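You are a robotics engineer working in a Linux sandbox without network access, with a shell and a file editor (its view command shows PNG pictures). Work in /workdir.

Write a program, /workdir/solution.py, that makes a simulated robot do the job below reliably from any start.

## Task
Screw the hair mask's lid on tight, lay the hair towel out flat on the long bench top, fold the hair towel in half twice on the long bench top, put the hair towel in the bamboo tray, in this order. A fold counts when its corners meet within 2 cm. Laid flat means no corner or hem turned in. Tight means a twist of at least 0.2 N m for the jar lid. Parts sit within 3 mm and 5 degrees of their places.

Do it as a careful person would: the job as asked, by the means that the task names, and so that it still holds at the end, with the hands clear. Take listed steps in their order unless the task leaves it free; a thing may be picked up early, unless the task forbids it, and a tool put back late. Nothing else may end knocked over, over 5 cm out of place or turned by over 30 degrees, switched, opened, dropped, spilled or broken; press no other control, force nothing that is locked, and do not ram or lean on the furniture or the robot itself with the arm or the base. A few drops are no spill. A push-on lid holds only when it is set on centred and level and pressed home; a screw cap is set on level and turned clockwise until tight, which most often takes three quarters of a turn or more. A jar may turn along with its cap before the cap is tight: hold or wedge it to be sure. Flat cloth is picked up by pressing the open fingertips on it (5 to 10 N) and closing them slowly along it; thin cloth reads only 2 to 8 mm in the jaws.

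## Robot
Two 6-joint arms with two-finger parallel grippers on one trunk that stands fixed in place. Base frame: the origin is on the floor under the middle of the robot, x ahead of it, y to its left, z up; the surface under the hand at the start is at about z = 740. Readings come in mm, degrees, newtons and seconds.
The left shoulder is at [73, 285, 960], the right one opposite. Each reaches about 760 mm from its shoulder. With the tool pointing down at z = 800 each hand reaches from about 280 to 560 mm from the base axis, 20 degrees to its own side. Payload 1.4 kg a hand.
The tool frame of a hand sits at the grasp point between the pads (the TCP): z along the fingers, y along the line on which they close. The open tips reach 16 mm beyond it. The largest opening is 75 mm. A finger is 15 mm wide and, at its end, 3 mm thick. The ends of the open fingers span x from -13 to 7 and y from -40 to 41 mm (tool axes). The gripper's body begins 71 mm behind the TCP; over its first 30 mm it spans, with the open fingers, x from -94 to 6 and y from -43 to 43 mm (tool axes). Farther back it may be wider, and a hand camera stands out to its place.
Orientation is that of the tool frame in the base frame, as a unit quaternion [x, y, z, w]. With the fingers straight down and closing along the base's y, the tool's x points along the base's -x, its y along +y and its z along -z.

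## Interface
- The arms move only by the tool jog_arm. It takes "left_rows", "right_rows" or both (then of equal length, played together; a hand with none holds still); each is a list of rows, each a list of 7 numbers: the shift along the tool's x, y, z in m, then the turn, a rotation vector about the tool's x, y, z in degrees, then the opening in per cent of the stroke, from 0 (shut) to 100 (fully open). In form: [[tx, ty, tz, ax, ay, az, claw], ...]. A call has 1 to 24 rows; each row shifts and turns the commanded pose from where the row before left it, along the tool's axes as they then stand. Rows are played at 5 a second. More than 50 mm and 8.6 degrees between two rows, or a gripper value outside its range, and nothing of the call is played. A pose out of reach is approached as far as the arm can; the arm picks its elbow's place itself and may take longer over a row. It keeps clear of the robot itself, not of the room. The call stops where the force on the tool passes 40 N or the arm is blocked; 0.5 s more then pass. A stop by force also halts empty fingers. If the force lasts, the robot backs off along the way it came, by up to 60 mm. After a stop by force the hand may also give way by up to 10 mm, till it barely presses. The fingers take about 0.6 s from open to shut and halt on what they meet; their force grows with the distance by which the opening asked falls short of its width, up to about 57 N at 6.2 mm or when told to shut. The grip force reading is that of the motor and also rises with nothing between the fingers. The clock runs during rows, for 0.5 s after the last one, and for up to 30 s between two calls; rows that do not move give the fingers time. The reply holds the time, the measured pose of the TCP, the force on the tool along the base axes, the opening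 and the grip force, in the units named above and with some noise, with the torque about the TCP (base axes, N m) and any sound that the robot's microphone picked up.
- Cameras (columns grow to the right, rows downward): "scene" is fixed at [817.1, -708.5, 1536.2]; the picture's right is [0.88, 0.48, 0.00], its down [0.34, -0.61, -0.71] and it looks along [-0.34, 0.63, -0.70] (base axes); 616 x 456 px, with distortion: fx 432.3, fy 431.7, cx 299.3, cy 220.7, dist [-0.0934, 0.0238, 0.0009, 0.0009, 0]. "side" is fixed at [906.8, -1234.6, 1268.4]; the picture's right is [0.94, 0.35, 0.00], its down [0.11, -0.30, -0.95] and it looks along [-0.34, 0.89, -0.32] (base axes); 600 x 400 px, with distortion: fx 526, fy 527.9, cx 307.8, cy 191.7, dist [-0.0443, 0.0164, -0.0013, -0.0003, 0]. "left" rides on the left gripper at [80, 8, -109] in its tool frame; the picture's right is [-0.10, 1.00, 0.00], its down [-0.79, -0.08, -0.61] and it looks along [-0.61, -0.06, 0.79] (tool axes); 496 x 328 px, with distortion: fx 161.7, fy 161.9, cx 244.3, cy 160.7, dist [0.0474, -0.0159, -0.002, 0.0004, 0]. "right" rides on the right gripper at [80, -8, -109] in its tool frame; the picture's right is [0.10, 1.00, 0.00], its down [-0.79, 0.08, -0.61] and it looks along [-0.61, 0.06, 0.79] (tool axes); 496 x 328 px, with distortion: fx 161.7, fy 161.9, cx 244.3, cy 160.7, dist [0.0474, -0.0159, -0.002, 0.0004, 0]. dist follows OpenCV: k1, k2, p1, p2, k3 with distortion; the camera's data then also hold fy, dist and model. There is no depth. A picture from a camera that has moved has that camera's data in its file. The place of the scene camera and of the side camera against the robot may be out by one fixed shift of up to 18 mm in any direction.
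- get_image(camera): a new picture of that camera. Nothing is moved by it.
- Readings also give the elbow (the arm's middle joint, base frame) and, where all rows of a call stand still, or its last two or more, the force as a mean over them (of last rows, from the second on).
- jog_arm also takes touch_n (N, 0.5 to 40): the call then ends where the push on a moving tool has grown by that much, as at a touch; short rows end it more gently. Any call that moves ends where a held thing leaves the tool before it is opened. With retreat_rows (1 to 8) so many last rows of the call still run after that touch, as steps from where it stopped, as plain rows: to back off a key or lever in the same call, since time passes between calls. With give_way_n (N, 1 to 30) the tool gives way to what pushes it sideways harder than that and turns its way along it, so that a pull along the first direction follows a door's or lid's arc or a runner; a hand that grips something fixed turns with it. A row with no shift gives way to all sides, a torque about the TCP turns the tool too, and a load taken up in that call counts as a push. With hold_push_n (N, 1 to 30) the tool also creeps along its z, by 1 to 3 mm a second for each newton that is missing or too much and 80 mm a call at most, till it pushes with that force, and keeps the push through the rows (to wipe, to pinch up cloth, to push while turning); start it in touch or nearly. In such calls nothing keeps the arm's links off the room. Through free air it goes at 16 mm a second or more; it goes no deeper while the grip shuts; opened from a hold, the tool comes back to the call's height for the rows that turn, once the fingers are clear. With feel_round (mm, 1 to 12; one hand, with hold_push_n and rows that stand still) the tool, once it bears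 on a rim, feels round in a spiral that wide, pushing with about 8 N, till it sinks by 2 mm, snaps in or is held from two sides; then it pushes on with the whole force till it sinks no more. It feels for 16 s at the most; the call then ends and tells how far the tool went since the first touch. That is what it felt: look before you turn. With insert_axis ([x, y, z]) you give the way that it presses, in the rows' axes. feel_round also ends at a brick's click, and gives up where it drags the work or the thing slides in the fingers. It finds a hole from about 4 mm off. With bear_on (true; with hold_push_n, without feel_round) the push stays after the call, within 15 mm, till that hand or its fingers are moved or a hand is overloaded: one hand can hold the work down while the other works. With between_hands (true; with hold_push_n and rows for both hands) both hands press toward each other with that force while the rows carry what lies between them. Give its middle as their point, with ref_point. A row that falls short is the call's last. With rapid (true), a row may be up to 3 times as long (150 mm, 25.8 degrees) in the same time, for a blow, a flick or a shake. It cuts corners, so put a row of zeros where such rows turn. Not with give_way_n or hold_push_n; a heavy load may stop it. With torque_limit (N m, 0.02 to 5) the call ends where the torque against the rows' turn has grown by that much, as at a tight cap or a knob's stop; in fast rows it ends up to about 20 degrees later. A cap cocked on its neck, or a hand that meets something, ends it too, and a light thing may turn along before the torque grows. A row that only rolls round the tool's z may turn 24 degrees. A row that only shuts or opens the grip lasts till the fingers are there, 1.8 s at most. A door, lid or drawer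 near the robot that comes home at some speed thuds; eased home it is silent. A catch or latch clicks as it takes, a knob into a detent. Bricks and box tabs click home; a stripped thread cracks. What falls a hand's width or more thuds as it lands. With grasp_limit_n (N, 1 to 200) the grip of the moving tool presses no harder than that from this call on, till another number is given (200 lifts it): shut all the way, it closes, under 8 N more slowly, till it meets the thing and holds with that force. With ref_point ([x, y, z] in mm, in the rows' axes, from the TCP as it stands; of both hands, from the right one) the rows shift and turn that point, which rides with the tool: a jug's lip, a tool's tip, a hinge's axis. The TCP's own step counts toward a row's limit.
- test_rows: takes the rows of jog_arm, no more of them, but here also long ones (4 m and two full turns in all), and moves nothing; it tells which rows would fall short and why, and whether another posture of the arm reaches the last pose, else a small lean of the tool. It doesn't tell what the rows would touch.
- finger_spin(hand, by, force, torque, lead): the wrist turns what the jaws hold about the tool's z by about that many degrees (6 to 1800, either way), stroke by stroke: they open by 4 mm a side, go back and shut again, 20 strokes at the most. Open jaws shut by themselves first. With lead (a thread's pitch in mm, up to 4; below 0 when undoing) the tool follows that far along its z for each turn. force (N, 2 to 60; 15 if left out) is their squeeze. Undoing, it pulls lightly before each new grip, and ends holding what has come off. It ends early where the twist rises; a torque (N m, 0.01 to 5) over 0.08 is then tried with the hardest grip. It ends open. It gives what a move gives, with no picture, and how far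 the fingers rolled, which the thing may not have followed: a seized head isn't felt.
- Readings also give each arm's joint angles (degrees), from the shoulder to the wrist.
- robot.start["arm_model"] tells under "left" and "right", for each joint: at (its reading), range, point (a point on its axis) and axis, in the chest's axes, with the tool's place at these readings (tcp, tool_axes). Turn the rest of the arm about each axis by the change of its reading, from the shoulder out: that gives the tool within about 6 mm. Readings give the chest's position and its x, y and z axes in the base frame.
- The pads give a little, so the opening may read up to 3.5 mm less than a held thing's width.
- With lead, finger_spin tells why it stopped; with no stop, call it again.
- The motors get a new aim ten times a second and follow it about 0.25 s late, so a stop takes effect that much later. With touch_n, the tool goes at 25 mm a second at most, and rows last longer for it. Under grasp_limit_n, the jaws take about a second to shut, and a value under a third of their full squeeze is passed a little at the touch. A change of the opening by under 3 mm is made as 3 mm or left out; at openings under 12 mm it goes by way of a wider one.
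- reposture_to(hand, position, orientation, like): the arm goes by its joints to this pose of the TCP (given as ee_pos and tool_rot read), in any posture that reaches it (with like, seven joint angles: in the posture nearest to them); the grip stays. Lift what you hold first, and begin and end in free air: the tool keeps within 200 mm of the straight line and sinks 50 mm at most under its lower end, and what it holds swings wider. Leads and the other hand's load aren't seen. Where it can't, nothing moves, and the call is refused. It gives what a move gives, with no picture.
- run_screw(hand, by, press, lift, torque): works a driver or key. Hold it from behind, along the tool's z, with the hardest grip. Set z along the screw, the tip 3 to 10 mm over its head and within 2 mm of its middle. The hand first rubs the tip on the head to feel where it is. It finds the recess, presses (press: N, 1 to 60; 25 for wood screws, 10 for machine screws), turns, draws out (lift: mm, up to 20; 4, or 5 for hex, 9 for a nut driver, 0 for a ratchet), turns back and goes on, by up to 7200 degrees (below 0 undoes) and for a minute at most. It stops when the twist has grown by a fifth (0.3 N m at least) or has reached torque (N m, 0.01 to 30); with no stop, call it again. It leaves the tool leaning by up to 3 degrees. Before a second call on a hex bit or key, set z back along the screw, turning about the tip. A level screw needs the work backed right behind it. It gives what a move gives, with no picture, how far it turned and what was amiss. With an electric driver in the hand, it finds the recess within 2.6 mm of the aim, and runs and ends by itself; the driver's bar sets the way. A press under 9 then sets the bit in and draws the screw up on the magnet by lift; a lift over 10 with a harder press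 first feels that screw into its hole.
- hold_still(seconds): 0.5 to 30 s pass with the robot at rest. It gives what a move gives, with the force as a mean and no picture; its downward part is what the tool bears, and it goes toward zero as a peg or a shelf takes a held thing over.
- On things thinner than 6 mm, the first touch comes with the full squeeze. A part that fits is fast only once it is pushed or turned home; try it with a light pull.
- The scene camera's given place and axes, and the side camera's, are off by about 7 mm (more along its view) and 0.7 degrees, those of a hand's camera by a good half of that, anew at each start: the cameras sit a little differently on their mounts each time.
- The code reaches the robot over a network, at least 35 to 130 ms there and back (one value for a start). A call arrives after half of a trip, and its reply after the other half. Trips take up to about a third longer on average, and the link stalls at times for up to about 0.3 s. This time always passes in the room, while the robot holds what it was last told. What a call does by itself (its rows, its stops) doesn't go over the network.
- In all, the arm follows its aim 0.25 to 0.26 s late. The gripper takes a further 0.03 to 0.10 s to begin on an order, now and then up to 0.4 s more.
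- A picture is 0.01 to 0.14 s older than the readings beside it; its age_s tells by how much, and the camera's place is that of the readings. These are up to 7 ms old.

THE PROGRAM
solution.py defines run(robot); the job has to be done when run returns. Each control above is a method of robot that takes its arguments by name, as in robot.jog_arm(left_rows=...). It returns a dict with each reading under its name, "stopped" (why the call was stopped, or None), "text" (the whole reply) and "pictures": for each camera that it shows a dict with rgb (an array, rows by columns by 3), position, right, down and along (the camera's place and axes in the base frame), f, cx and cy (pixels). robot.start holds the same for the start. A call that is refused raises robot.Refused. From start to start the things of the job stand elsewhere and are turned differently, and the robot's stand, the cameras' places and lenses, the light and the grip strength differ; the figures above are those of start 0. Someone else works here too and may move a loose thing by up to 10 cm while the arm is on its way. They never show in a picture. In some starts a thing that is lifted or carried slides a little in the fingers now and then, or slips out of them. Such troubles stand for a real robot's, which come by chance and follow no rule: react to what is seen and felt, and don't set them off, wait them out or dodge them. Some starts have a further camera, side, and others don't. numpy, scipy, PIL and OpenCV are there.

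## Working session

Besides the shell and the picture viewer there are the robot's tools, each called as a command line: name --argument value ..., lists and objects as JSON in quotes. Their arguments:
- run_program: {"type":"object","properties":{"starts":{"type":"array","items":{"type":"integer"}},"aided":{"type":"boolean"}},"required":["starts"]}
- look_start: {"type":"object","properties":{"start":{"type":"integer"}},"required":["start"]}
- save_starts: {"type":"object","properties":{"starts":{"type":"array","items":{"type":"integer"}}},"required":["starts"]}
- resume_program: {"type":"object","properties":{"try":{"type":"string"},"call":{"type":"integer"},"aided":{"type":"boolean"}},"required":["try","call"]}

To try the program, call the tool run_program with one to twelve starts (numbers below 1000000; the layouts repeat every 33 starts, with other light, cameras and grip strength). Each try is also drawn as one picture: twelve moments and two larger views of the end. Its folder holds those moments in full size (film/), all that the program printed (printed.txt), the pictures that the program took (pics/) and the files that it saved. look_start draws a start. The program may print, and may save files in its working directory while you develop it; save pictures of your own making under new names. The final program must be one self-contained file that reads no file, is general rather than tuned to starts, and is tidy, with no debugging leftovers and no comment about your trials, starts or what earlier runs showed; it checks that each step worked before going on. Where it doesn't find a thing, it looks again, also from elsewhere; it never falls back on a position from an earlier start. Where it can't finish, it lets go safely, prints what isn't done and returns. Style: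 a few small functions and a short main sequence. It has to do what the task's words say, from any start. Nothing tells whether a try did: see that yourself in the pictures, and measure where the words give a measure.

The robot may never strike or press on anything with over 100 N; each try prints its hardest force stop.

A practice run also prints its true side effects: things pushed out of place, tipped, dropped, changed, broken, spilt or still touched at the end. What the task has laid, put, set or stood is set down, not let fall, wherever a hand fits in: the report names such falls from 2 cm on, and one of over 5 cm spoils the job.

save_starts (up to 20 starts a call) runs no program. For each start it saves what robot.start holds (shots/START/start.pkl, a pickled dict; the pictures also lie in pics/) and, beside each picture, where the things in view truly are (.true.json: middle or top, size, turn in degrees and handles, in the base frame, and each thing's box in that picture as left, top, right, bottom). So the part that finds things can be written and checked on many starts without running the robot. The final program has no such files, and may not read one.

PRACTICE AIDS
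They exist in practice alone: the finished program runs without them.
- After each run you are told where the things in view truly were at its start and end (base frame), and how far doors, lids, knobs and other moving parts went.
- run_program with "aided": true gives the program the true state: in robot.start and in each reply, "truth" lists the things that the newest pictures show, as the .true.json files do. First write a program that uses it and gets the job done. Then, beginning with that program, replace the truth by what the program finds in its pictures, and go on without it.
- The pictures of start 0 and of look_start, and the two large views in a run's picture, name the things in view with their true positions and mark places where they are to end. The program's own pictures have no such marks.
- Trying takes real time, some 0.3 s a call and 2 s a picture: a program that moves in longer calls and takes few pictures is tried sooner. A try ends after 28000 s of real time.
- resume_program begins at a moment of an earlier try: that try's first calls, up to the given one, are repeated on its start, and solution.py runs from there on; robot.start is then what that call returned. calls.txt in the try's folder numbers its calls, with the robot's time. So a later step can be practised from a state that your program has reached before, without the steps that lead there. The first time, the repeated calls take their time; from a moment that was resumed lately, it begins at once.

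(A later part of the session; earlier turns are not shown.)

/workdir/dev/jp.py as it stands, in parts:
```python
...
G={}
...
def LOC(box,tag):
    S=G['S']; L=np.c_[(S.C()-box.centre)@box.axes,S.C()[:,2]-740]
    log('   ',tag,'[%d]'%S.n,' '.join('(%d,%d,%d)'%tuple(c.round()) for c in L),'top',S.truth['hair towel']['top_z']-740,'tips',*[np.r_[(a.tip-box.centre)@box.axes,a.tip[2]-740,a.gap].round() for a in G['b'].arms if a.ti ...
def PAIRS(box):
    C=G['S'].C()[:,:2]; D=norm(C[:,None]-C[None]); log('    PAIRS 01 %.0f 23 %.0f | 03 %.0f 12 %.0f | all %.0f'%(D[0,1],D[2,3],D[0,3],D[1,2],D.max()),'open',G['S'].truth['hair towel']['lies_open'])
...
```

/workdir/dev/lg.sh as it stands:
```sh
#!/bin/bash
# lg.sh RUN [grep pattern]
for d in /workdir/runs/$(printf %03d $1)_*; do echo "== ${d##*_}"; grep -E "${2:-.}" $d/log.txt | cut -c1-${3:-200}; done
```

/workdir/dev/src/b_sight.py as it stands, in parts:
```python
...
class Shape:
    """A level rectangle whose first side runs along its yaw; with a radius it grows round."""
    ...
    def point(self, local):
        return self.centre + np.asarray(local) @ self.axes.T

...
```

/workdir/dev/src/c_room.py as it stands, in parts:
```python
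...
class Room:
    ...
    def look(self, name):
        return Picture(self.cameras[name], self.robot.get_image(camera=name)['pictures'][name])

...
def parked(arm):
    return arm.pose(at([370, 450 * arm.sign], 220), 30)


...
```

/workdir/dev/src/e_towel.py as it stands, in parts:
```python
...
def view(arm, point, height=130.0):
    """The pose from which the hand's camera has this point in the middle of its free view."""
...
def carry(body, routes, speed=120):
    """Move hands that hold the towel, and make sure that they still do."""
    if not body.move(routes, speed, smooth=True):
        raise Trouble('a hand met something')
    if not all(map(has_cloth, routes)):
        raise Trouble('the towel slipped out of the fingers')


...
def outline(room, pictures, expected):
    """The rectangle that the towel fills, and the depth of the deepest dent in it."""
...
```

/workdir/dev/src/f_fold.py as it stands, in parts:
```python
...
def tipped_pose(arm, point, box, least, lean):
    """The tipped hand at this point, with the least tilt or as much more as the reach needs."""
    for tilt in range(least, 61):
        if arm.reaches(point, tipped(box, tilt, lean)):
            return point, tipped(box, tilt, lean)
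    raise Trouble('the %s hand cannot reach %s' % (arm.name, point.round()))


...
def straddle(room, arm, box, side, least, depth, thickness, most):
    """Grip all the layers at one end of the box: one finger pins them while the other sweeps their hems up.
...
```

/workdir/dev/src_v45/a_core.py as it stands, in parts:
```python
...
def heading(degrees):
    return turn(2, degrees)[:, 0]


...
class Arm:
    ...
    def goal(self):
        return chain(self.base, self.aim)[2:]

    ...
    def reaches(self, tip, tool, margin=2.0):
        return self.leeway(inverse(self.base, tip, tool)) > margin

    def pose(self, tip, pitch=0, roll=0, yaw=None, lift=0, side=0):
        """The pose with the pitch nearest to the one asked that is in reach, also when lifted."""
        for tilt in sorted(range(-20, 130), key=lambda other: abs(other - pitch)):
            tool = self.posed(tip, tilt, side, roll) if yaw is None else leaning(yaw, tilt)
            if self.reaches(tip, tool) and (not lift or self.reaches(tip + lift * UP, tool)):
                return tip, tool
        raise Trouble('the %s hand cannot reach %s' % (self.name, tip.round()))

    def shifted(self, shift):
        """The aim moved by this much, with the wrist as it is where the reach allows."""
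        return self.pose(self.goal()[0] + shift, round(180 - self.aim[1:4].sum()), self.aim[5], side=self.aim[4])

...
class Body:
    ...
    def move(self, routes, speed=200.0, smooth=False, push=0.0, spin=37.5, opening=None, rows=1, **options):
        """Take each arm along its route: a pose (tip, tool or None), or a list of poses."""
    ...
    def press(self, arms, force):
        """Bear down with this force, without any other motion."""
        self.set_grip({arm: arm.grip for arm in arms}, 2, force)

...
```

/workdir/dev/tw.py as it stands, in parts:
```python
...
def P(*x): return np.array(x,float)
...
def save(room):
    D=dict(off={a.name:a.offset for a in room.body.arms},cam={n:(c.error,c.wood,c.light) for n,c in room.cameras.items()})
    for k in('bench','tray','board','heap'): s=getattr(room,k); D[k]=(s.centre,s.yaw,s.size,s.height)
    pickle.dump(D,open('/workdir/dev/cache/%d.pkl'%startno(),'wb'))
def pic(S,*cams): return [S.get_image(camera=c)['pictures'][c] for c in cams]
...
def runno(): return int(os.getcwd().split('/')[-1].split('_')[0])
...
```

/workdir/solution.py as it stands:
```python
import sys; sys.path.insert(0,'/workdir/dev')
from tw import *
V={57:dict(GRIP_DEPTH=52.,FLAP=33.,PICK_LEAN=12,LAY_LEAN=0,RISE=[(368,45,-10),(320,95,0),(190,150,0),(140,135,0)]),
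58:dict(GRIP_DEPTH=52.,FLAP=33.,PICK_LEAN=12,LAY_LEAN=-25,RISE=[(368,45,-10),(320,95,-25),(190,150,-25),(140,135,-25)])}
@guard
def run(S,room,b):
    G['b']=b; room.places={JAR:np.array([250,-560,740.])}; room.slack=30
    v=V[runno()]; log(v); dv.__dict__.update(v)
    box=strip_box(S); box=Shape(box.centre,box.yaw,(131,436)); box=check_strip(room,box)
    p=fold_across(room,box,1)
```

View /tmp/v.png

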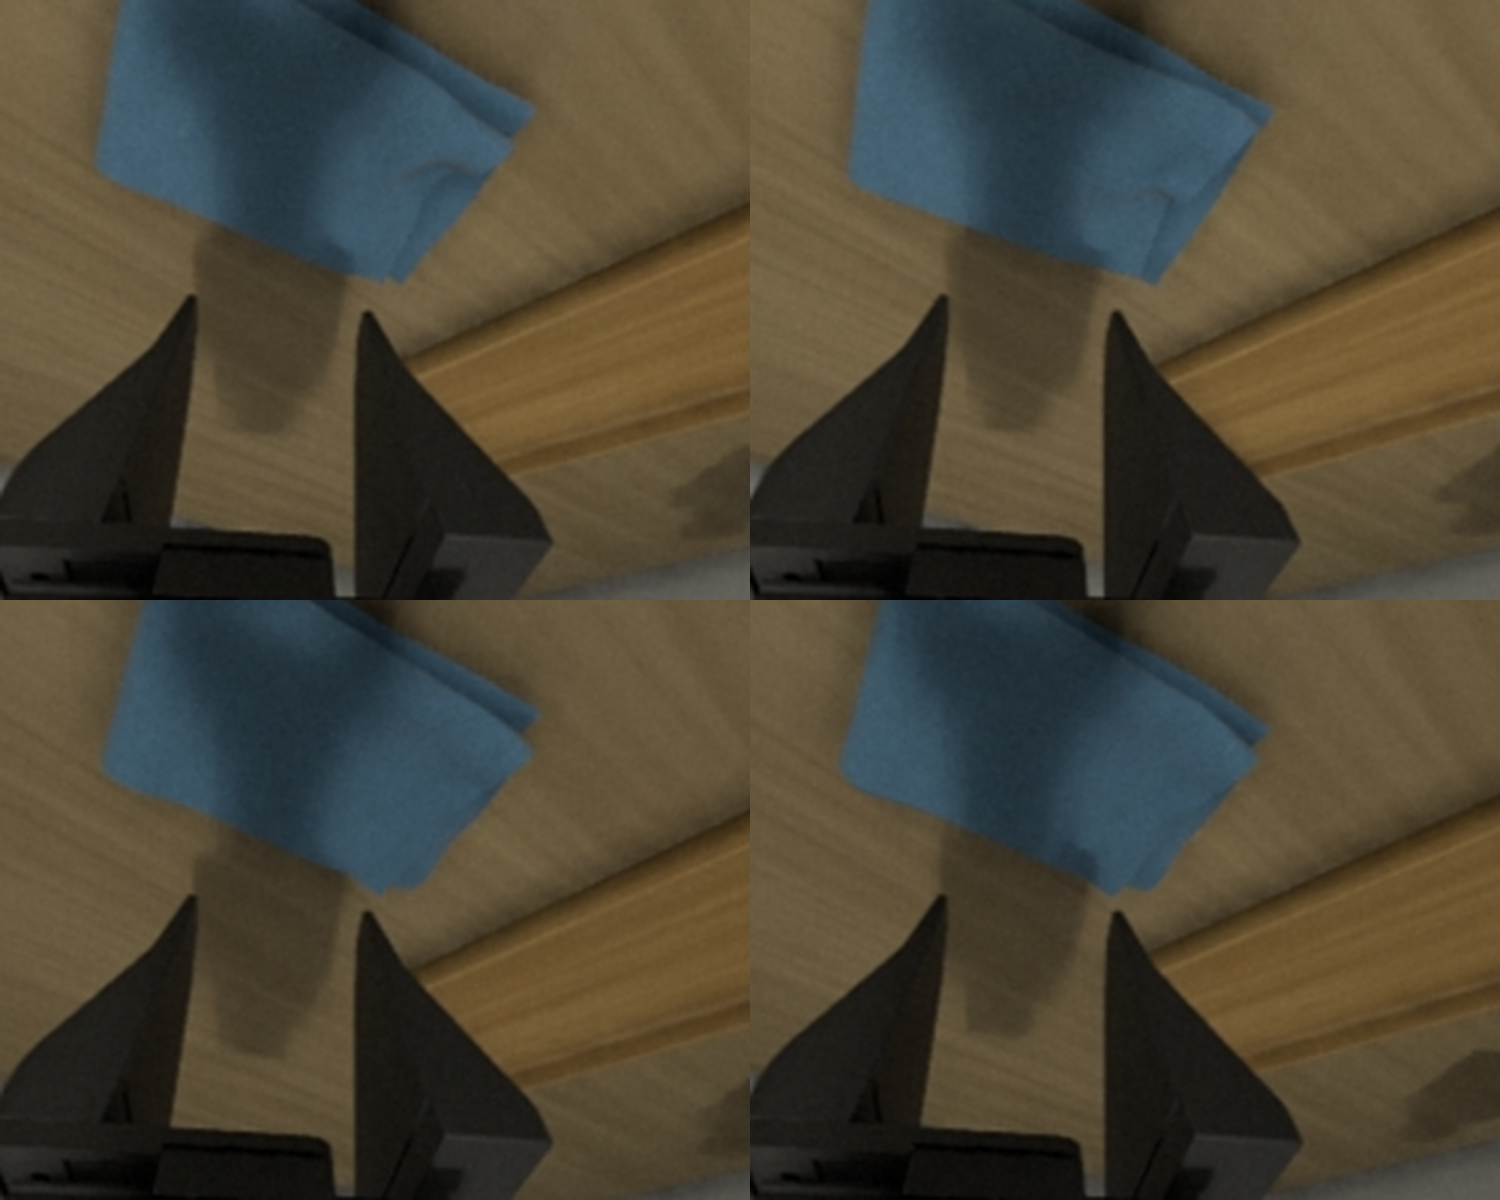

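```bash
cd /workdir; for r in 34 40; do ls -d runs/0${r}_*; cat runs/0${r}_*/solution.py | head -50; bash dev/lg.sh $r . 200 | tail -22; done
```

```text
runs/034_start13
import sys; sys.path.insert(0,'/workdir/dev')
from tw import *
@guard
def run(S,room,b):
    G['b']=b; box=tsheet(S); yaw=box.yaw-90; loc(S,box,'start')
    b.move(way(b,box,204,yaw,(0,120)))
    pinch(b,{a:(box.point([6,204*a.sign]),yaw,np.zeros(3)) for a in b.arms},38); loc(S,box,'pinched')
    b.move(way(b,box,206,yaw,(0,50),(20,160)),smooth=True,speed=120); pic(S,'left','right'); loc(S,box,'up')
    b.move(way(b,box,206,yaw,(40,125),(-10,85),(-70,30),(-90,16),(-135,10)),smooth=True,speed=100); b.settle(b.arms); pic(S,'left','right'); loc(S,box,'over')
    b.set_grip({a:30 for a in b.arms},4); b.move({a:a.shifted(60*UP) for a in b.arms},speed=100); pic(S,'left','right'); loc(S,box,'open')
    a=b.right
    b.move({b.left:parked(b.left),a:a.pose(at(box.point([-75,0]),120),0,yaw=box.yaw)}); pic(S,'right')
    pinch(b,{a:(box.point([-80,0]),box.yaw,np.zeros(3))},44); pic(S,'right'); loc(S,box,'pinched2')
    def route(*st): return {a:[rolled(a,at(box.point([-80,y]),h),box.yaw) for y,h in st]}
    b.move(route((0,80),(-110,250)),smooth=True,speed=120); pic(S,'right','scene'); loc(S,box,'up')
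    b.move(route((-130,215),(-70,170),(60,35),(80,20),(120,14)),smooth=True,speed=100); b.settle([a]); pic(S,'right'); loc(S,box,'over')
    b.set_grip({a:36},4); b.move({a:a.shifted(100*UP)},speed=100); pic(S,'right'); loc(S,box,'open')
    b.move({a:view(a,box.point([-80,0]),140)}); pic(S,'right','scene'); loc(S,box,'end')
== start13
start [4] (-131,219,3) (131,214,3) (126,-216,8) (-126,-217,3) top 11.0 tips [-99. 180. 167.  44.] [ -90. -168.  172.   44.]
pinch [('left', 4.4, 1), ('right', 4.3, 28)]
pinched [13] (-115,221,3) (108,215,3) (113,-220,3) (-112,-215,3) top 18.0 tips [  6. 203.  -1.   4.] [   2. -201.    8.    4.]
up [16] (38,202,21) (46,202,56) (47,-208,51) (29,-219,50) top 180.0 tips [ 40. 186. 156.   4.] [  18. -204.  167.    4.]
over [23] (-3,211,3) (-27,217,6) (-21,-216,4) (-40,-223,4) top 30.0 tips [-132.  205.   11.    4.] [-134. -206.   12.    4.]
open [27] (-2,211,3) (-26,217,6) (-20,-217,4) (-39,-222,4) top 29.0 tips [-134.  207.   68.   30.] [-138. -207.   72.   30.]
pinch [('right', 5.7, 1)]
pinched2 [36] (-3,205,3) (-27,211,6) (-22,-207,4) (-39,-216,4) top 34.0 tips [-33. 600. 221.  30.] [-81.   1.   6.   6.]
up [39] (-76,-49,3) (-14,-92,52) (11,-134,64) (-87,-140,3) top 271.0 tips [-33. 600. 221.  30.] [ -81. -109.  253.    4.]
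over [46] (-74,-29,3) (-18,-65,3) (-17,-82,7) (-157,-131,5) top 43.0 tips [-33. 600. 221.  30.] [-79. 120.  15.   4.]
open [49] (-74,-30,3) (-17,-65,3) (-15,-83,6) (-159,-131,5) top 42.0 tips [-32. 600. 221.  30.] [-82. 123. 118.  36.]
end [52] (-74,-30,3) (-17,-65,3) (-15,-83,6) (-159,-131,5) top 42.0 tips [-32. 600. 221.  30.] [-62.   8. 144.  36.]
runs/040_start13
import sys; sys.path.insert(0,'/workdir/dev')
from tw import *
@guard
def run(S,room,b):
    G['b']=b; box=strip_box(S); loc(S,box,'start'); a=b.right; a.grip=70
    b.move({a:a.pose(at(box.point([15,0]),220),0,yaw=box.yaw)})
    b.move({a:a.pose(at(box.point([15,0]),90),0,yaw=box.yaw)})
    seen(room,a,box); seen(room,a,box); b.wait(0.5); m=seen(room,a,box)
    pinch(b,{a:(box.point(m),box.yaw,np.zeros(3))},70,8); pic(S,'right'); loc(S,box,'pinched2'); T=a.goal()[1]
    b.move(swing1(a,box,T,0,(0,0,60,0),(0,0,245,0),(0,130,245,15)),smooth=True,speed=120); pic(S,'right','scene'); loc(S,box,'up')
    b.move(swing1(a,box,T,0,(0,130,222,15),(0,20,185,30)),speed=100); pic(S,'right'); loc(S,box,'brushed')
    b.move(swing1(a,box,T,0,(0,-50,120,45),(0,-120,30,45),(0,-145,22,45)),speed=100); pic(S,'right'); loc(S,box,'over')
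    b.set_grip({a:36},4); b.move({a:(a.goal()[0]-70*a.goal()[1][:,2],None)},speed=100); pic(S,'right'); loc(S,box,'open')
    b.move({a:view(a,box.point([0,0]),140)}); pic(S,'right','scene'); loc(S,box,'end')
== start13
start [4] (70,219,3) (54,214,9) (65,-215,9) (59,-218,5) top 22.0 tips [ 24. 592. 219.  22.] [  1.  -9. 123.  21.]
  seen  u -222.0 229.0 v -59.0 77.0
  seen  u -223.0 229.0 v -59.0 78.0
  seen  u -223.0 229.0 v -59.0 77.0
pinch [('right', 7.6, 1)]
pinched2 [17] (67,196,3) (52,191,9) (69,-184,10) (61,-192,6) top 40.0 tips [ 24. 593. 220.  22.] [7. 4. 6. 8.]
  extra 14 0 0 245
  extra 14 0 130 245
up [20] (91,112,59) (81,120,67) (96,84,72) (45,116,23) top 280.0 tips [ 24. 593. 220.  22.] [ -1. 125. 240.   8.]
  extra 12 0 130 222
  extra 4 0 20 185
brushed [22] (68,65,3) (58,65,10) (67,-2,3) (33,97,3) top 207.0 tips [ 24. 593. 220.  22.] [ -2.  16. 179.   7.]
  extra 4 0 -50 120
  extra 6 0 -120 30
  extra 8 0 -145 22
over [24] (66,46,3) (55,43,13) (93,14,3) (24,70,3) top 43.0 tips [ 24. 593. 220.  22.] [  -1. -145.   21.    7.]
ERROR try: job(*boot(robot)) File "solution.py", line 13, in run File "/workdir/dev/src/a_core.py", line 281, in move dv.Trouble: the right hand cannot reach [ 521. -322.  811.]
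```

```bash
cd /workdir; for r in 41 42 43 44 45 46 47 48 49 50 51; do for d in runs/0${r}_*; do if grep -q "second fold\|straddled" $d/log.txt 2>/dev/null; then echo "== $d"; grep -E "the first fold|straddled|after the second fold \[.*tips|in the tray \[.*tips" $d/log.txt | cut -c1-150 | sed 's/tips.*\[\([^]]*\)\]$/| \1/' | tail -6; fi; done; done | cut -c1-150 | head -90
```

```text
== runs/045_start13
CHECK the first fold [150.1 446.7] dent 27 at [-7.6  4.2] -0.8
    the first fold [184] (57,216,5) (62,211,8) (53,-222,11) (49,-221,3) top 21.0 |    2. -123.  167.   22.
    straddled [197] (61,202,5) (65,198,8) (49,-227,14) (36,-228,3) top 28.0 |    4. -197.    6.    8.
    straddled [221] (48,67,6) (56,73,9) (40,87,12) (58,75,27) top 48.0 |  1. 54.  7.  9.
== runs/045_start15
    the first fold [191] (55,207,4) (61,203,9) (53,-230,12) (45,-228,3) top 25.0 |    9. -132.  167.   22.
TROUBLE 191 the corners do not meet after the first fold
CHECK the first fold [149.6 462.7] dent 30 at [-5.3  8.8] 0.9
    the first fold [326] (67,209,9) (59,207,3) (48,-227,3) (52,-227,9) top 20.0 |   13. -130.  168.   22.
    straddled [338] (67,194,9) (59,194,3) (42,-223,4) (45,-230,16) top 33.0 |    6. -203.    5.    9.
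    straddled [366] (52,78,15) (43,73,4) (37,85,48) (41,76,20) top 53.0 | -4. 54.  9. 12.
== runs/045_start16
    the first fold [310] (49,-222,3) (67,-220,10) (68,213,8) (61,209,3) top 18.0 |    0. -113.  132.   22.
TROUBLE 310 the corners do not meet after the first fold
CHECK the first fold [146.1 454.7] dent 28 at [-13.1   6.7] 1.0
    the first fold [510] (58,-224,3) (66,-221,12) (66,212,7) (57,211,3) top 18.0 |   22. -127.  161.   22.
    straddled [523] (48,-207,9) (56,-222,15) (68,197,8) (60,197,3) top 34.0 |    7. -199.   -1.    7.
    straddled [550] (40,79,48) (47,88,21) (54,78,8) (44,76,3) top 49.0 | -4. 53. 10. 10.
== runs/045_start23
CHECK the first fold [145.7 452.2] dent 21 at [-12.5   9.4] 0.1
    the first fold [409] (67,209,8) (59,206,3) (58,-229,6) (58,-226,13) top 19.0 |   24. -131.  177.   22.
    straddled [419] (67,198,8) (59,197,3) (49,-234,3) (55,-233,12) top 32.0 |    2. -201.    5.    8.
== runs/045_start24
CHECK the first fold [147.7 450.8] dent 24 at [-8.  7.] -1.6
    the first fold [211] (59,214,4) (62,212,9) (69,-224,11) (64,-222,3) top 17.0 |   30. -129.  170.   22.
    straddled [222] (62,205,4) (65,201,9) (53,-220,7) (55,-214,3) top 26.0 |    9. -199.    1.    9.
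    straddled [243] (60,70,16) (64,69,21) (57,70,10) (50,80,44) top 51.0 | 12. 58. 10. 10.
== runs/045_start5
CHECK the first fold [158.2 456.7] dent 27 at [ 3.2 16.4] 3.4
    the first fold [136] (56,204,3) (62,211,8) (72,-222,7) (38,-233,3) top 25.0 |   -0. -136.  167.   22.
    straddled [149] (57,190,3) (64,196,9) (81,-223,19) (42,-214,3) top 35.0 |   12. -201.    3.    6.
== runs/046_start13
    straddled [17] (72,206,3) (56,201,9) (61,-217,24) (50,-221,6) top 28.0 |   10. -190.    6.    8.
== runs/047_start13
    the first fold [7] (70,219,3) (54,214,9) (65,-215,9) (59,-218,5) top 22.0 |    9. -191.  152.   21.
    straddled [17] (77,201,3) (59,197,9) (42,-216,32) (42,-208,10) top 42.0 |    3. -192.    6.    7.
    after the second fold [28] (77,108,3) (60,106,8) (60,113,14) (49,94,21) top 48.0 tips
    straddled [44] (50,81,4) (41,71,18) (43,71,26) (28,72,53) top 55.0 | -12.  49.  12.  12.
    in the tray [56] (59,117,8) (43,123,12) (46,127,17) (37,113,27) top 49.0 |  -2.   2. 200.  70.
== runs/048_start13
    the first fold [7] (70,219,3) (54,214,9) (65,-215,9) (59,-218,5) top 22.0 |   10. -191.  151.   21.
    straddled [18] (77,202,3) (60,198,9) (59,-218,13) (50,-212,6) top 23.0 |   13. -189.    7.    4.
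    after the second fold [32] (70,109,3) (54,106,9) (41,107,16) (33,81,25) top 45.0 tips
    straddled [47] (54,89,3) (49,75,10) (44,71,19) (31,64,38) top 49.0 | -4. 49.  8. 12.
    in the tray [58] (64,113,8) (48,116,14) (37,117,19) (26,97,26) top 47.0 |  -1.   2. 197.  70.
== runs/051_start13
    the first fold [51] (55,215,3) (62,211,6) (39,-221,13) (44,-218,5) top 23.0 |    1. -188.  157.   22.
    straddled [67] (71,211,3) (77,203,6) (49,-202,21) (62,-196,8) top 26.0 |   46. -188.   10.    7.
    after the second fold [81] (50,126,3) (57,119,6) (50,113,15) (60,86,24) top 44.0 | -28. -11. 194.  22.
```

```bash
cd /workdir; tail -5 runs/057_start13/calls.txt | cut -c1-150; cat > solution.py <<'EOF'
import sys; sys.path.insert(0,'/workdir/dev')
from tw import *
@guard
def run(S,room,b):
    G['b']=b; room.places={JAR:np.array([250,-560,740.])}; room.slack=30
    pic(S,'right'); C=S.C(); box=Shape(C[0]-62*heading(15)-115*heading(105),15,(131,218))
    a=b.right; a.grip=75
    b.move({b.left:parked(b.left),a:view(a,box.centre,200)})
    box=outline(room,[room.look('right')],box)[0]; log(box.centre,box.yaw,box.size); LOC(box,'start'); PAIRS(box)
    # look at the far side from the fold end
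    for x,y,h,yaw,t in ((70,-130,40,105,25),(130,-60,40,135,20),(130,30,40,125,25)):
        try:
            p=at(box.point([x,y]),h); P=a.pose(p,t,yaw=box.yaw+yaw-15)
            b.move({a:[(p+70*UP,P[1]) if a.reaches(p+70*UP,P[1]) else P,P]}); pic(S,'right'); b.move({a:a.shifted(70*UP)})
        except Trouble as e: log(e)
    a.grip=0
    for x,y in ((40,-95),(-30,-95),(40,0),(40,60)):
        p=box.point([x,y]); b.move({a:[a.pose(at(p,70),0,yaw=box.yaw),a.pose(at(p,14),0,yaw=box.yaw)]},speed=100); b.press([a],5); pic(S,'right'); LOC(box,'pressed %d %d'%(x,y))
        b.move({a:a.pose(at(p,70),0,yaw=box.yaw)}); pic(S,'right'); LOC(box,'   off'); 
    PAIRS(box)
EOF
```

```text
166 225.5 s get_image
167 227.1 s jog_arm
168 228.7 s jog_arm
169 230.6 s jog_arm
170 230.7 s get_image
```

resume_program --try "runs/057_start13" --call 170 --aided true

```text
start 13: the program ran to its end; ended at 257 s after 30 calls; force stops 0; side effects: none; picture: runs/059_start13/film.png
truly, at the start (base frame, mm): hair mask jar middle [363.0, -487.0, 768.0], turned 156.0 degrees; jar lid middle [368.0, -353.0, 753.0], turned -7.0 degrees; hair towel middle [632.0, -355.0, 760.0], its own corners [[559.0, -262.0, 743.0], [686.0, -261.0, 743.0], [757.0, -326.0, 752.0], [597.0, -461.0, 750.0]], 28% lying open; long bench top top [635.0, 135.0, 740.0], turned -90.0 degrees; towel basket top [472.0, 290.0, 745.0], turned -104.0 degrees; jar board middle [343.0, -277.0, 744.0], turned -111.0 degrees; bamboo tray middle [472.0, 290.0, 755.0], turned -104.0 degrees
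truly, at the end (base frame, mm): hair mask jar middle [363.0, -487.0, 768.0], turned 156.0 degrees; jar lid middle [368.0, -354.0, 753.0], turned -7.0 degrees; hair towel middle [475.0, -46.0, 752.0], its own corners [[510.0, 67.0, 743.0], [517.0, 62.0, 745.0], [515.0, 77.0, 750.0], [527.0, 54.0, 762.0]], 27% lying open; long bench top top [635.0, 135.0, 740.0], turned -90.0 degrees; towel basket top [472.0, 290.0, 745.0], turned -104.0 degrees; bamboo tray middle [472.0, 290.0, 755.0], turned -104.0 degrees; jar board middle [343.0, -277.0, 744.0], turned -111.0 degrees
```

```bash
cd /workdir; bash dev/lg.sh 59 . 170; ls runs/059_start13/pics/*.png
```

```text
== start13
[475.4 -39.5 740. ] 9.761774063110352 [149.9 238. ]
    start [7] (50,98,3) (57,93,5) (58,108,9) (63,84,24) top 35.0 tips
    PAIRS 01 9 23 25 | 03 19 12 15 | all 25 open 0.27
the right hand cannot reach [614. -77. 780.]
the right hand cannot reach [598.  12. 780.]
    pressed 40 -95 [13] (50,98,3) (57,93,5) (58,107,9) (63,84,24) top 36.0 tips [ 42. -94.  16.   0.]
       off [15] (50,98,3) (57,93,5) (58,108,9) (63,84,24) top 35.0 tips [ 37. -90.  73.   0.]
    pressed -30 -95 [18] (50,98,3) (57,93,5) (58,107,9) (63,84,24) top 35.0 tips [-30. -91.  14.   0.]
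       off [20] (50,98,3) (57,93,5) (58,108,9) (63,84,24) top 35.0 tips [-32. -92.  71.   0.]
    pressed 40 0 [23] (51,98,3) (57,92,5) (58,107,10) (64,82,24) top 35.0 tips [38.  2. 15.  0.]
       off [25] (51,98,3) (57,92,5) (58,107,10) (65,83,24) top 35.0 tips [35.  1. 71.  0.]
    pressed 40 60 [28] (51,98,3) (58,93,5) (58,107,13) (64,82,21) top 35.0 tips [38. 63. 16.  0.]
       off [30] (52,99,3) (58,93,5) (59,108,10) (67,83,22) top 34.0 tips [37. 62. 71.  0.]
    PAIRS 01 9 23 26 | 03 21 12 15 | all 26 open 0.27
runs/059_start13/pics/203_right.png
runs/059_start13/pics/205_scene.png
runs/059_start13/pics/206_left.png
runs/059_start13/pics/207_right.png
runs/059_start13/pics/208_right.png
runs/059_start13/pics/210_right.png
runs/059_start13/pics/212_right.png
runs/059_start13/pics/216_right.png
runs/059_start13/pics/218_right.png
runs/059_start13/pics/222_right.png
runs/059_start13/pics/224_right.png
runs/059_start13/pics/227_right.png
runs/059_start13/pics/229_right.png
runs/059_start13/pics/232_right.png
runs/059_start13/pics/234_right.png
```

```bash
cd /workdir; python - <<'EOF'
from PIL import Image
import numpy as np
W=Image.new('RGB',(1488,984))
for i,n in enumerate((212,216,227,234)):
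    im=Image.open('runs/059_start13/pics/%d_right.png'%n).convert('RGB'); a=np.asarray(im)/255.
    W.paste(Image.fromarray((np.clip(a*1.7,0,1)*255).astype('uint8')).resize((744,492),Image.LANCZOS),(744*(i%2),492*(i//2)))
W.save('/tmp/v.png')
EOF
```

```text
(no output)
```

View /tmp/v.png

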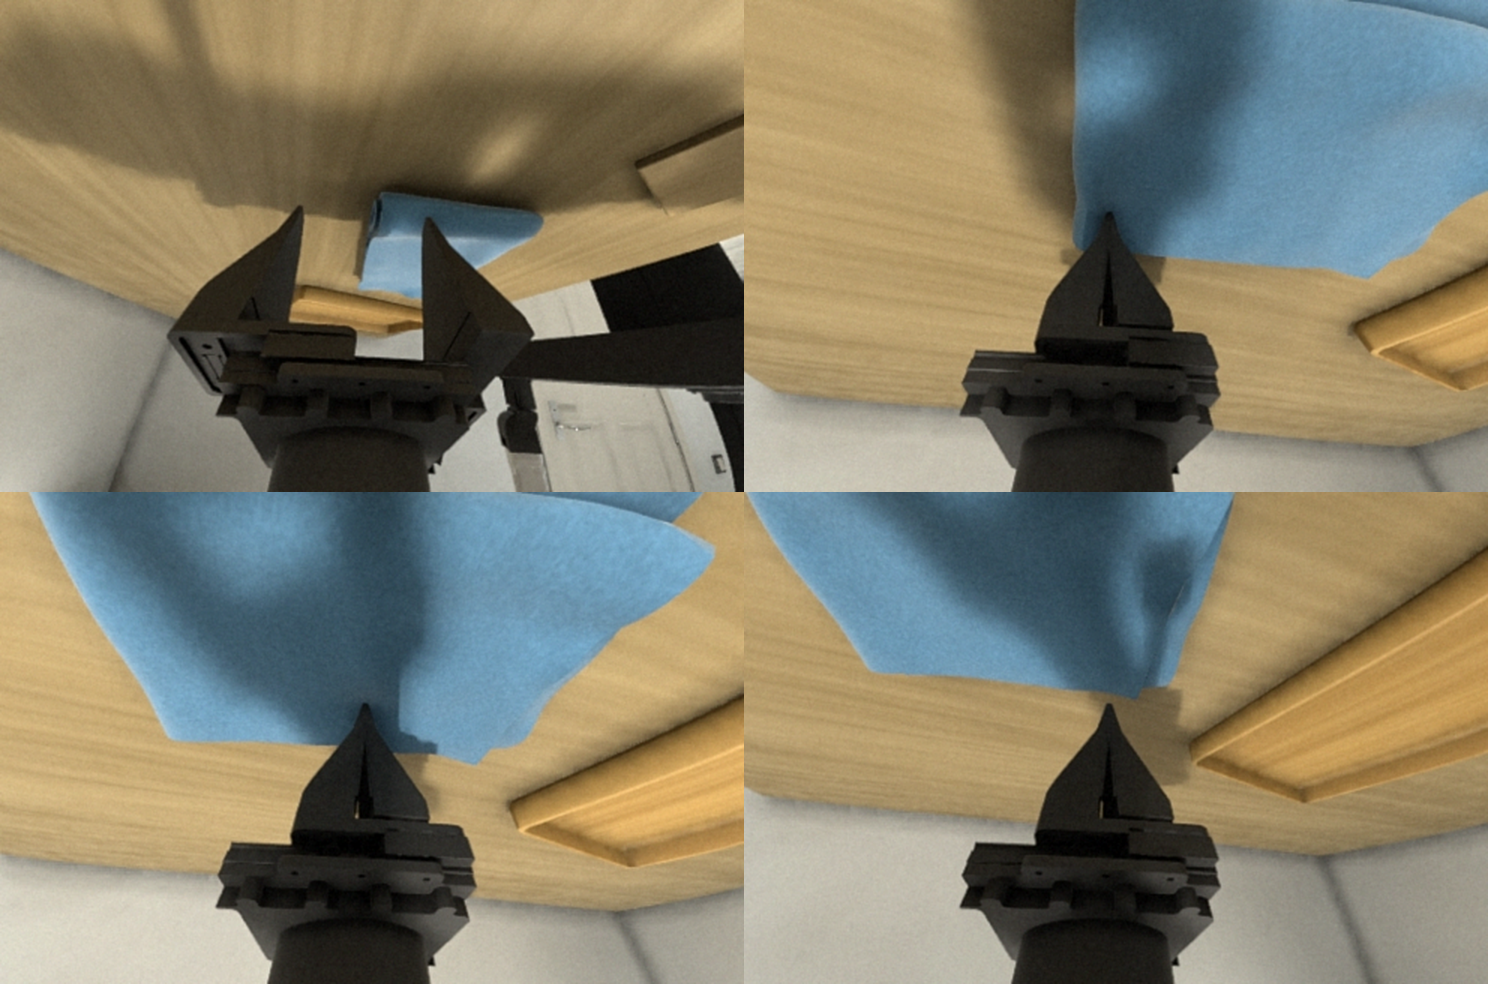

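```bash
cd /workdir; cat > solution.py <<'EOF'
import sys; sys.path.insert(0,'/workdir/dev')
from tw import *
V={60:75,61:30,62:-15}
@guard
def run(S,room,b):
    G['b']=b; room.places={JAR:np.array([250,-560,740.])}; room.slack=30
    pic(S,'right'); C=S.C(); box=Shape(C[0]-62*heading(15)-115*heading(105),15,(131,218))
    a=b.left; a.grip=75; dv.GRIP_DEPTH=52.; L=V[runno()]
    b.move({b.right:parked(b.right),a:view(a,box.centre,200)})
    box=outline(room,[room.look('left')],box)[0]; box=Shape(box.centre,box.yaw,(131,218)); log(L,box.centre,box.yaw,box.size); LOC(box,'start'); PAIRS(box)
    tilt,inside=straddle(room,a,box,1,0,62,10,30); log(tilt,inside)
    start=a.goal()[0]; out=box.axes[:,1]
    def route(*stops): 
        R=[tipped_pose(a,at(start+y*out,h),box,tilt,l) for y,h,l in stops]; log('tilts',[round(np.degrees(np.arcsin(t[:,2]@box.axes[:,0]))) for p,t in R]); return {a:R}
    carry(b,route((-2,30,30),(-16,120,30),(-36,235,30),(-120,235,L),(-180,235,L))); pic(S,'left','scene'); LOC(box,'up')
    carry(b,route((-180,187,L),(-125,160,L)),100); pic(S,'left'); LOC(box,'touched')
    carry(b,route((-55,95,(L+30)/2),(-15,36,30),(0,20,30)),100); pic(S,'left'); LOC(box,'over')
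    b.move(route((27,20,30)),opening=70,rows=8); b.move(route((27,110,30)),speed=120)
    b.move({a:view(a,box.centre,200)}); log(outline(room,[room.look('left')],box)[0].size); LOC(box,'end'); PAIRS(box)
EOF
```

```text
(no output)
```

resume_program --try "runs/057_start13" --call 170 --aided true

```text
start 13: the program ran to its end; ended at 272 s after 33 calls; force stops 0; side effects: none; picture: runs/060_start13/film.png
truly, at the start (base frame, mm): hair mask jar middle [363.0, -487.0, 768.0], turned 156.0 degrees; jar lid middle [368.0, -353.0, 753.0], turned -7.0 degrees; hair towel middle [632.0, -355.0, 760.0], its own corners [[559.0, -262.0, 743.0], [686.0, -261.0, 743.0], [757.0, -326.0, 752.0], [597.0, -461.0, 750.0]], 28% lying open; long bench top top [635.0, 135.0, 740.0], turned -90.0 degrees; towel basket top [472.0, 290.0, 745.0], turned -104.0 degrees; jar board middle [343.0, -277.0, 744.0], turned -111.0 degrees; bamboo tray middle [472.0, 290.0, 755.0], turned -104.0 degrees
truly, at the end (base frame, mm): hair mask jar middle [363.0, -487.0, 768.0], turned 156.0 degrees; jar lid middle [368.0, -354.0, 753.0], turned -7.0 degrees; hair towel middle [480.0, -49.0, 753.0], its own corners [[509.0, 31.0, 743.0], [511.0, 56.0, 745.0], [510.0, 69.0, 747.0], [514.0, 65.0, 773.0]], 26% lying open; long bench top top [635.0, 135.0, 740.0], turned -90.0 degrees; towel basket top [472.0, 290.0, 745.0], turned -104.0 degrees; jar board middle [343.0, -277.0, 744.0], turned -111.0 degrees; bamboo tray middle [472.0, 290.0, 755.0], turned -104.0 degrees
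```

resume_program --try "runs/057_start13" --call 170 --aided true

```text
start 13: the program ran to its end; ended at 270 s after 32 calls; force stops 0; side effects: none; picture: runs/061_start13/film.png
truly, at the start (base frame, mm): hair mask jar middle [363.0, -487.0, 768.0], turned 156.0 degrees; jar lid middle [368.0, -353.0, 753.0], turned -7.0 degrees; hair towel middle [632.0, -355.0, 760.0], its own corners [[559.0, -262.0, 743.0], [686.0, -261.0, 743.0], [757.0, -326.0, 752.0], [597.0, -461.0, 750.0]], 28% lying open; long bench top top [635.0, 135.0, 740.0], turned -90.0 degrees; towel basket top [472.0, 290.0, 745.0], turned -104.0 degrees; jar board middle [343.0, -277.0, 744.0], turned -111.0 degrees; bamboo tray middle [472.0, 290.0, 755.0], turned -104.0 degrees
truly, at the end (base frame, mm): hair mask jar middle [363.0, -487.0, 768.0], turned 156.0 degrees; jar lid middle [368.0, -354.0, 753.0], turned -7.0 degrees; hair towel middle [487.0, -42.0, 753.0], its own corners [[506.0, 68.0, 743.0], [512.0, 69.0, 747.0], [510.0, 80.0, 745.0], [514.0, 70.0, 765.0]], 27% lying open; long bench top top [635.0, 135.0, 740.0], turned -90.0 degrees; towel basket top [472.0, 290.0, 745.0], turned -104.0 degrees; jar board middle [343.0, -277.0, 744.0], turned -111.0 degrees; bamboo tray middle [472.0, 290.0, 755.0], turned -104.0 degrees
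```

resume_program --try "runs/057_start13" --call 170 --aided true

```text
start 13: the program ran to its end; ended at 252 s after 21 calls; force stops 0; side effects: hair towel is still touched; picture: runs/062_start13/film.png
truly, at the start (base frame, mm): hair mask jar middle [363.0, -487.0, 768.0], turned 156.0 degrees; jar lid middle [368.0, -353.0, 753.0], turned -7.0 degrees; hair towel middle [632.0, -355.0, 760.0], its own corners [[559.0, -262.0, 743.0], [686.0, -261.0, 743.0], [757.0, -326.0, 752.0], [597.0, -461.0, 750.0]], 28% lying open; long bench top top [635.0, 135.0, 740.0], turned -90.0 degrees; towel basket top [472.0, 290.0, 745.0], turned -104.0 degrees; jar board middle [343.0, -277.0, 744.0], turned -111.0 degrees; bamboo tray middle [472.0, 290.0, 755.0], turned -104.0 degrees
truly, at the end (base frame, mm): hair mask jar middle [363.0, -487.0, 768.0], turned 156.0 degrees; jar lid middle [368.0, -354.0, 753.0], turned -7.0 degrees; hair towel middle [475.0, -44.0, 755.0], its own corners [[512.0, 36.0, 748.0], [514.0, 42.0, 760.0], [517.0, 44.0, 770.0], [514.0, 43.0, 793.0]], 24% lying open; long bench top top [635.0, 135.0, 740.0], turned -90.0 degrees; towel basket top [472.0, 290.0, 745.0], turned -104.0 degrees; bamboo tray middle [472.0, 290.0, 755.0], turned -104.0 degrees; jar board middle [343.0, -277.0, 744.0], turned -111.0 degrees
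```

```bash
cd /workdir; for r in 60 61 62; do bash dev/lg.sh $r . 170; done
```

```text
== start13
75 [470. -62. 740.] 9.940573692321777 [131. 218.]
    start [7] (60,120,3) (67,114,5) (67,129,9) (72,105,24) top 35.0 tips [-19.  39. 199.  75.]
    PAIRS 01 9 23 25 | 03 19 12 15 | all 25 open 0.27
  end left -72 66 hem 125
    touch [15] (61,119,3) (67,114,5) (67,128,10) (72,104,25) top 35.0 tips [ 19. 102.   9.  75.]
    down [16] (60,120,3) (67,113,5) (67,128,12) (71,103,28) top 36.0 tips [ 18. 102.   3.  75.]
    straddled [21] (59,89,9) (62,92,20) (65,95,27) (60,96,53) top 54.0 tips [17. 74. 11. 13.]
0 48.22604066619033
tilts [0, 0, 1, 0, 0]
    up [25] (61,-102,211) (63,-90,217) (68,-82,221) (62,-61,238) top 250.0 tips [  18. -107.  227.   13.]
tilts [0, 0]
    touched [27] (61,-48,130) (63,-36,136) (66,-27,140) (62,-7,157) top 170.0 tips [ 20. -51. 146.  13.]
tilts [0, 0, 0]
    over [29] (58,78,7) (62,86,22) (67,85,35) (61,89,59) top 59.0 tips [21. 67. 20. 12.]
tilts [0]
tilts [0]
[153. 236.]
    end [33] (54,85,3) (61,109,5) (62,122,7) (65,118,33) top 35.0 tips [-28.  41. 199.  70.]
    PAIRS 01 25 23 6 | 03 34 12 13 | all 38 open 0.26
== start13
30 [470. -62. 740.] 9.940573692321777 [131. 218.]
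    start [7] (60,120,3) (67,114,5) (67,129,9) (72,105,24) top 35.0 tips [-19.  39. 199.  75.]
    PAIRS 01 9 23 25 | 03 19 12 15 | all 25 open 0.27
  end left -72 68 hem 124
    touch [15] (61,119,3) (67,113,5) (67,128,11) (72,104,26) top 35.0 tips [ 20. 100.   9.  75.]
    down [16] (61,119,3) (67,113,5) (67,128,12) (71,102,28) top 36.0 tips [ 19. 100.   3.  75.]
    straddled [21] (57,89,7) (62,90,19) (66,94,24) (61,96,52) top 55.0 tips [19. 74. 10. 13.]
0 48.7375819220877
tilts [0, 0, 1, 17, 36]
    up [24] (52,-85,231) (49,-83,245) (47,-78,252) (29,-81,272) top 272.0 tips [  18. -108.  224.   13.]
tilts [27, 8]
    touched [26] (58,-33,138) (61,-30,151) (62,-26,159) (55,-26,184) top 184.0 tips [ 22. -49. 144.  13.]
tilts [0, 0, 0]
    over [28] (60,81,12) (65,85,24) (67,89,32) (64,90,58) top 58.0 tips [23. 71. 17. 13.]
tilts [0]
tilts [0]
[153.4 238.1]
    end [32] (58,122,3) (64,122,7) (64,133,5) (66,122,25) top 33.0 tips [-27.  42. 199.  70.]
    PAIRS 01 6 23 11 | 03 8 12 11 | all 13 open 0.27
== start13
-15 [470.1 -62.3 740. ] 9.940573692321777 [131. 218.]
    start [7] (60,120,3) (67,115,5) (67,130,9) (72,105,24) top 35.0 tips [-20.  39. 199.  75.]
    PAIRS 01 9 23 25 | 03 19 12 15 | all 25 open 0.27
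  end left -72 70 hem 126
    touch [15] (60,120,3) (67,114,5) (67,129,11) (72,103,26) top 35.0 tips [ 20. 102.   9.  75.]
    down [16] (61,120,3) (67,114,5) (67,129,12) (71,103,28) top 36.0 tips [ 20. 102.   3.  75.]
    straddled [21] (58,90,8) (61,95,20) (64,96,30) (61,96,53) top 54.0 tips [20. 75. 11. 13.]
0 49.15180209675522
ERROR File "solution.py", line 15, in run File "solution.py", line 14, in route File "/workdir/dev/src/f_fold.py", line 170, in tipped_pose dv.Trouble: the left hand cann
```

```bash
cd /workdir; ls runs/060_start13/pics/*.png | tr '\n' ' '; python - <<'EOF'
from PIL import Image
import numpy as np,glob
W=Image.new('RGB',(1500,1000))
for j,r in enumerate((60,61)):
    F=sorted(glob.glob('runs/0%d_start13/pics/*left.png'%r))
    for i,(f,box) in enumerate(zip(F[-3:],((100,30,400,330),(100,30,400,330),(170,40,370,240)))):
        im=Image.open(f).convert('RGB').crop(box); a=np.asarray(im)/255.
        W.paste(Image.fromarray((np.clip(a*1.7,0,1)*255).astype('uint8')).resize((500,500),Image.LANCZOS),(500*i,500*j))
W.save('/tmp/v.png')
EOF
```

```text
runs/060_start13/pics/204_right.png runs/060_start13/pics/206_scene.png runs/060_start13/pics/207_left.png runs/060_start13/pics/208_right.png runs/060_start13/pics/209_right.png runs/060_start13/pics/211_left.png runs/060_start13/pics/213_left.png runs/060_start13/pics/230_left.png runs/060_start13/pics/231_scene.png runs/060_start13/pics/233_left.png runs/060_start13/pics/235_left.png runs/060_start13/pics/239_left.png 
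```

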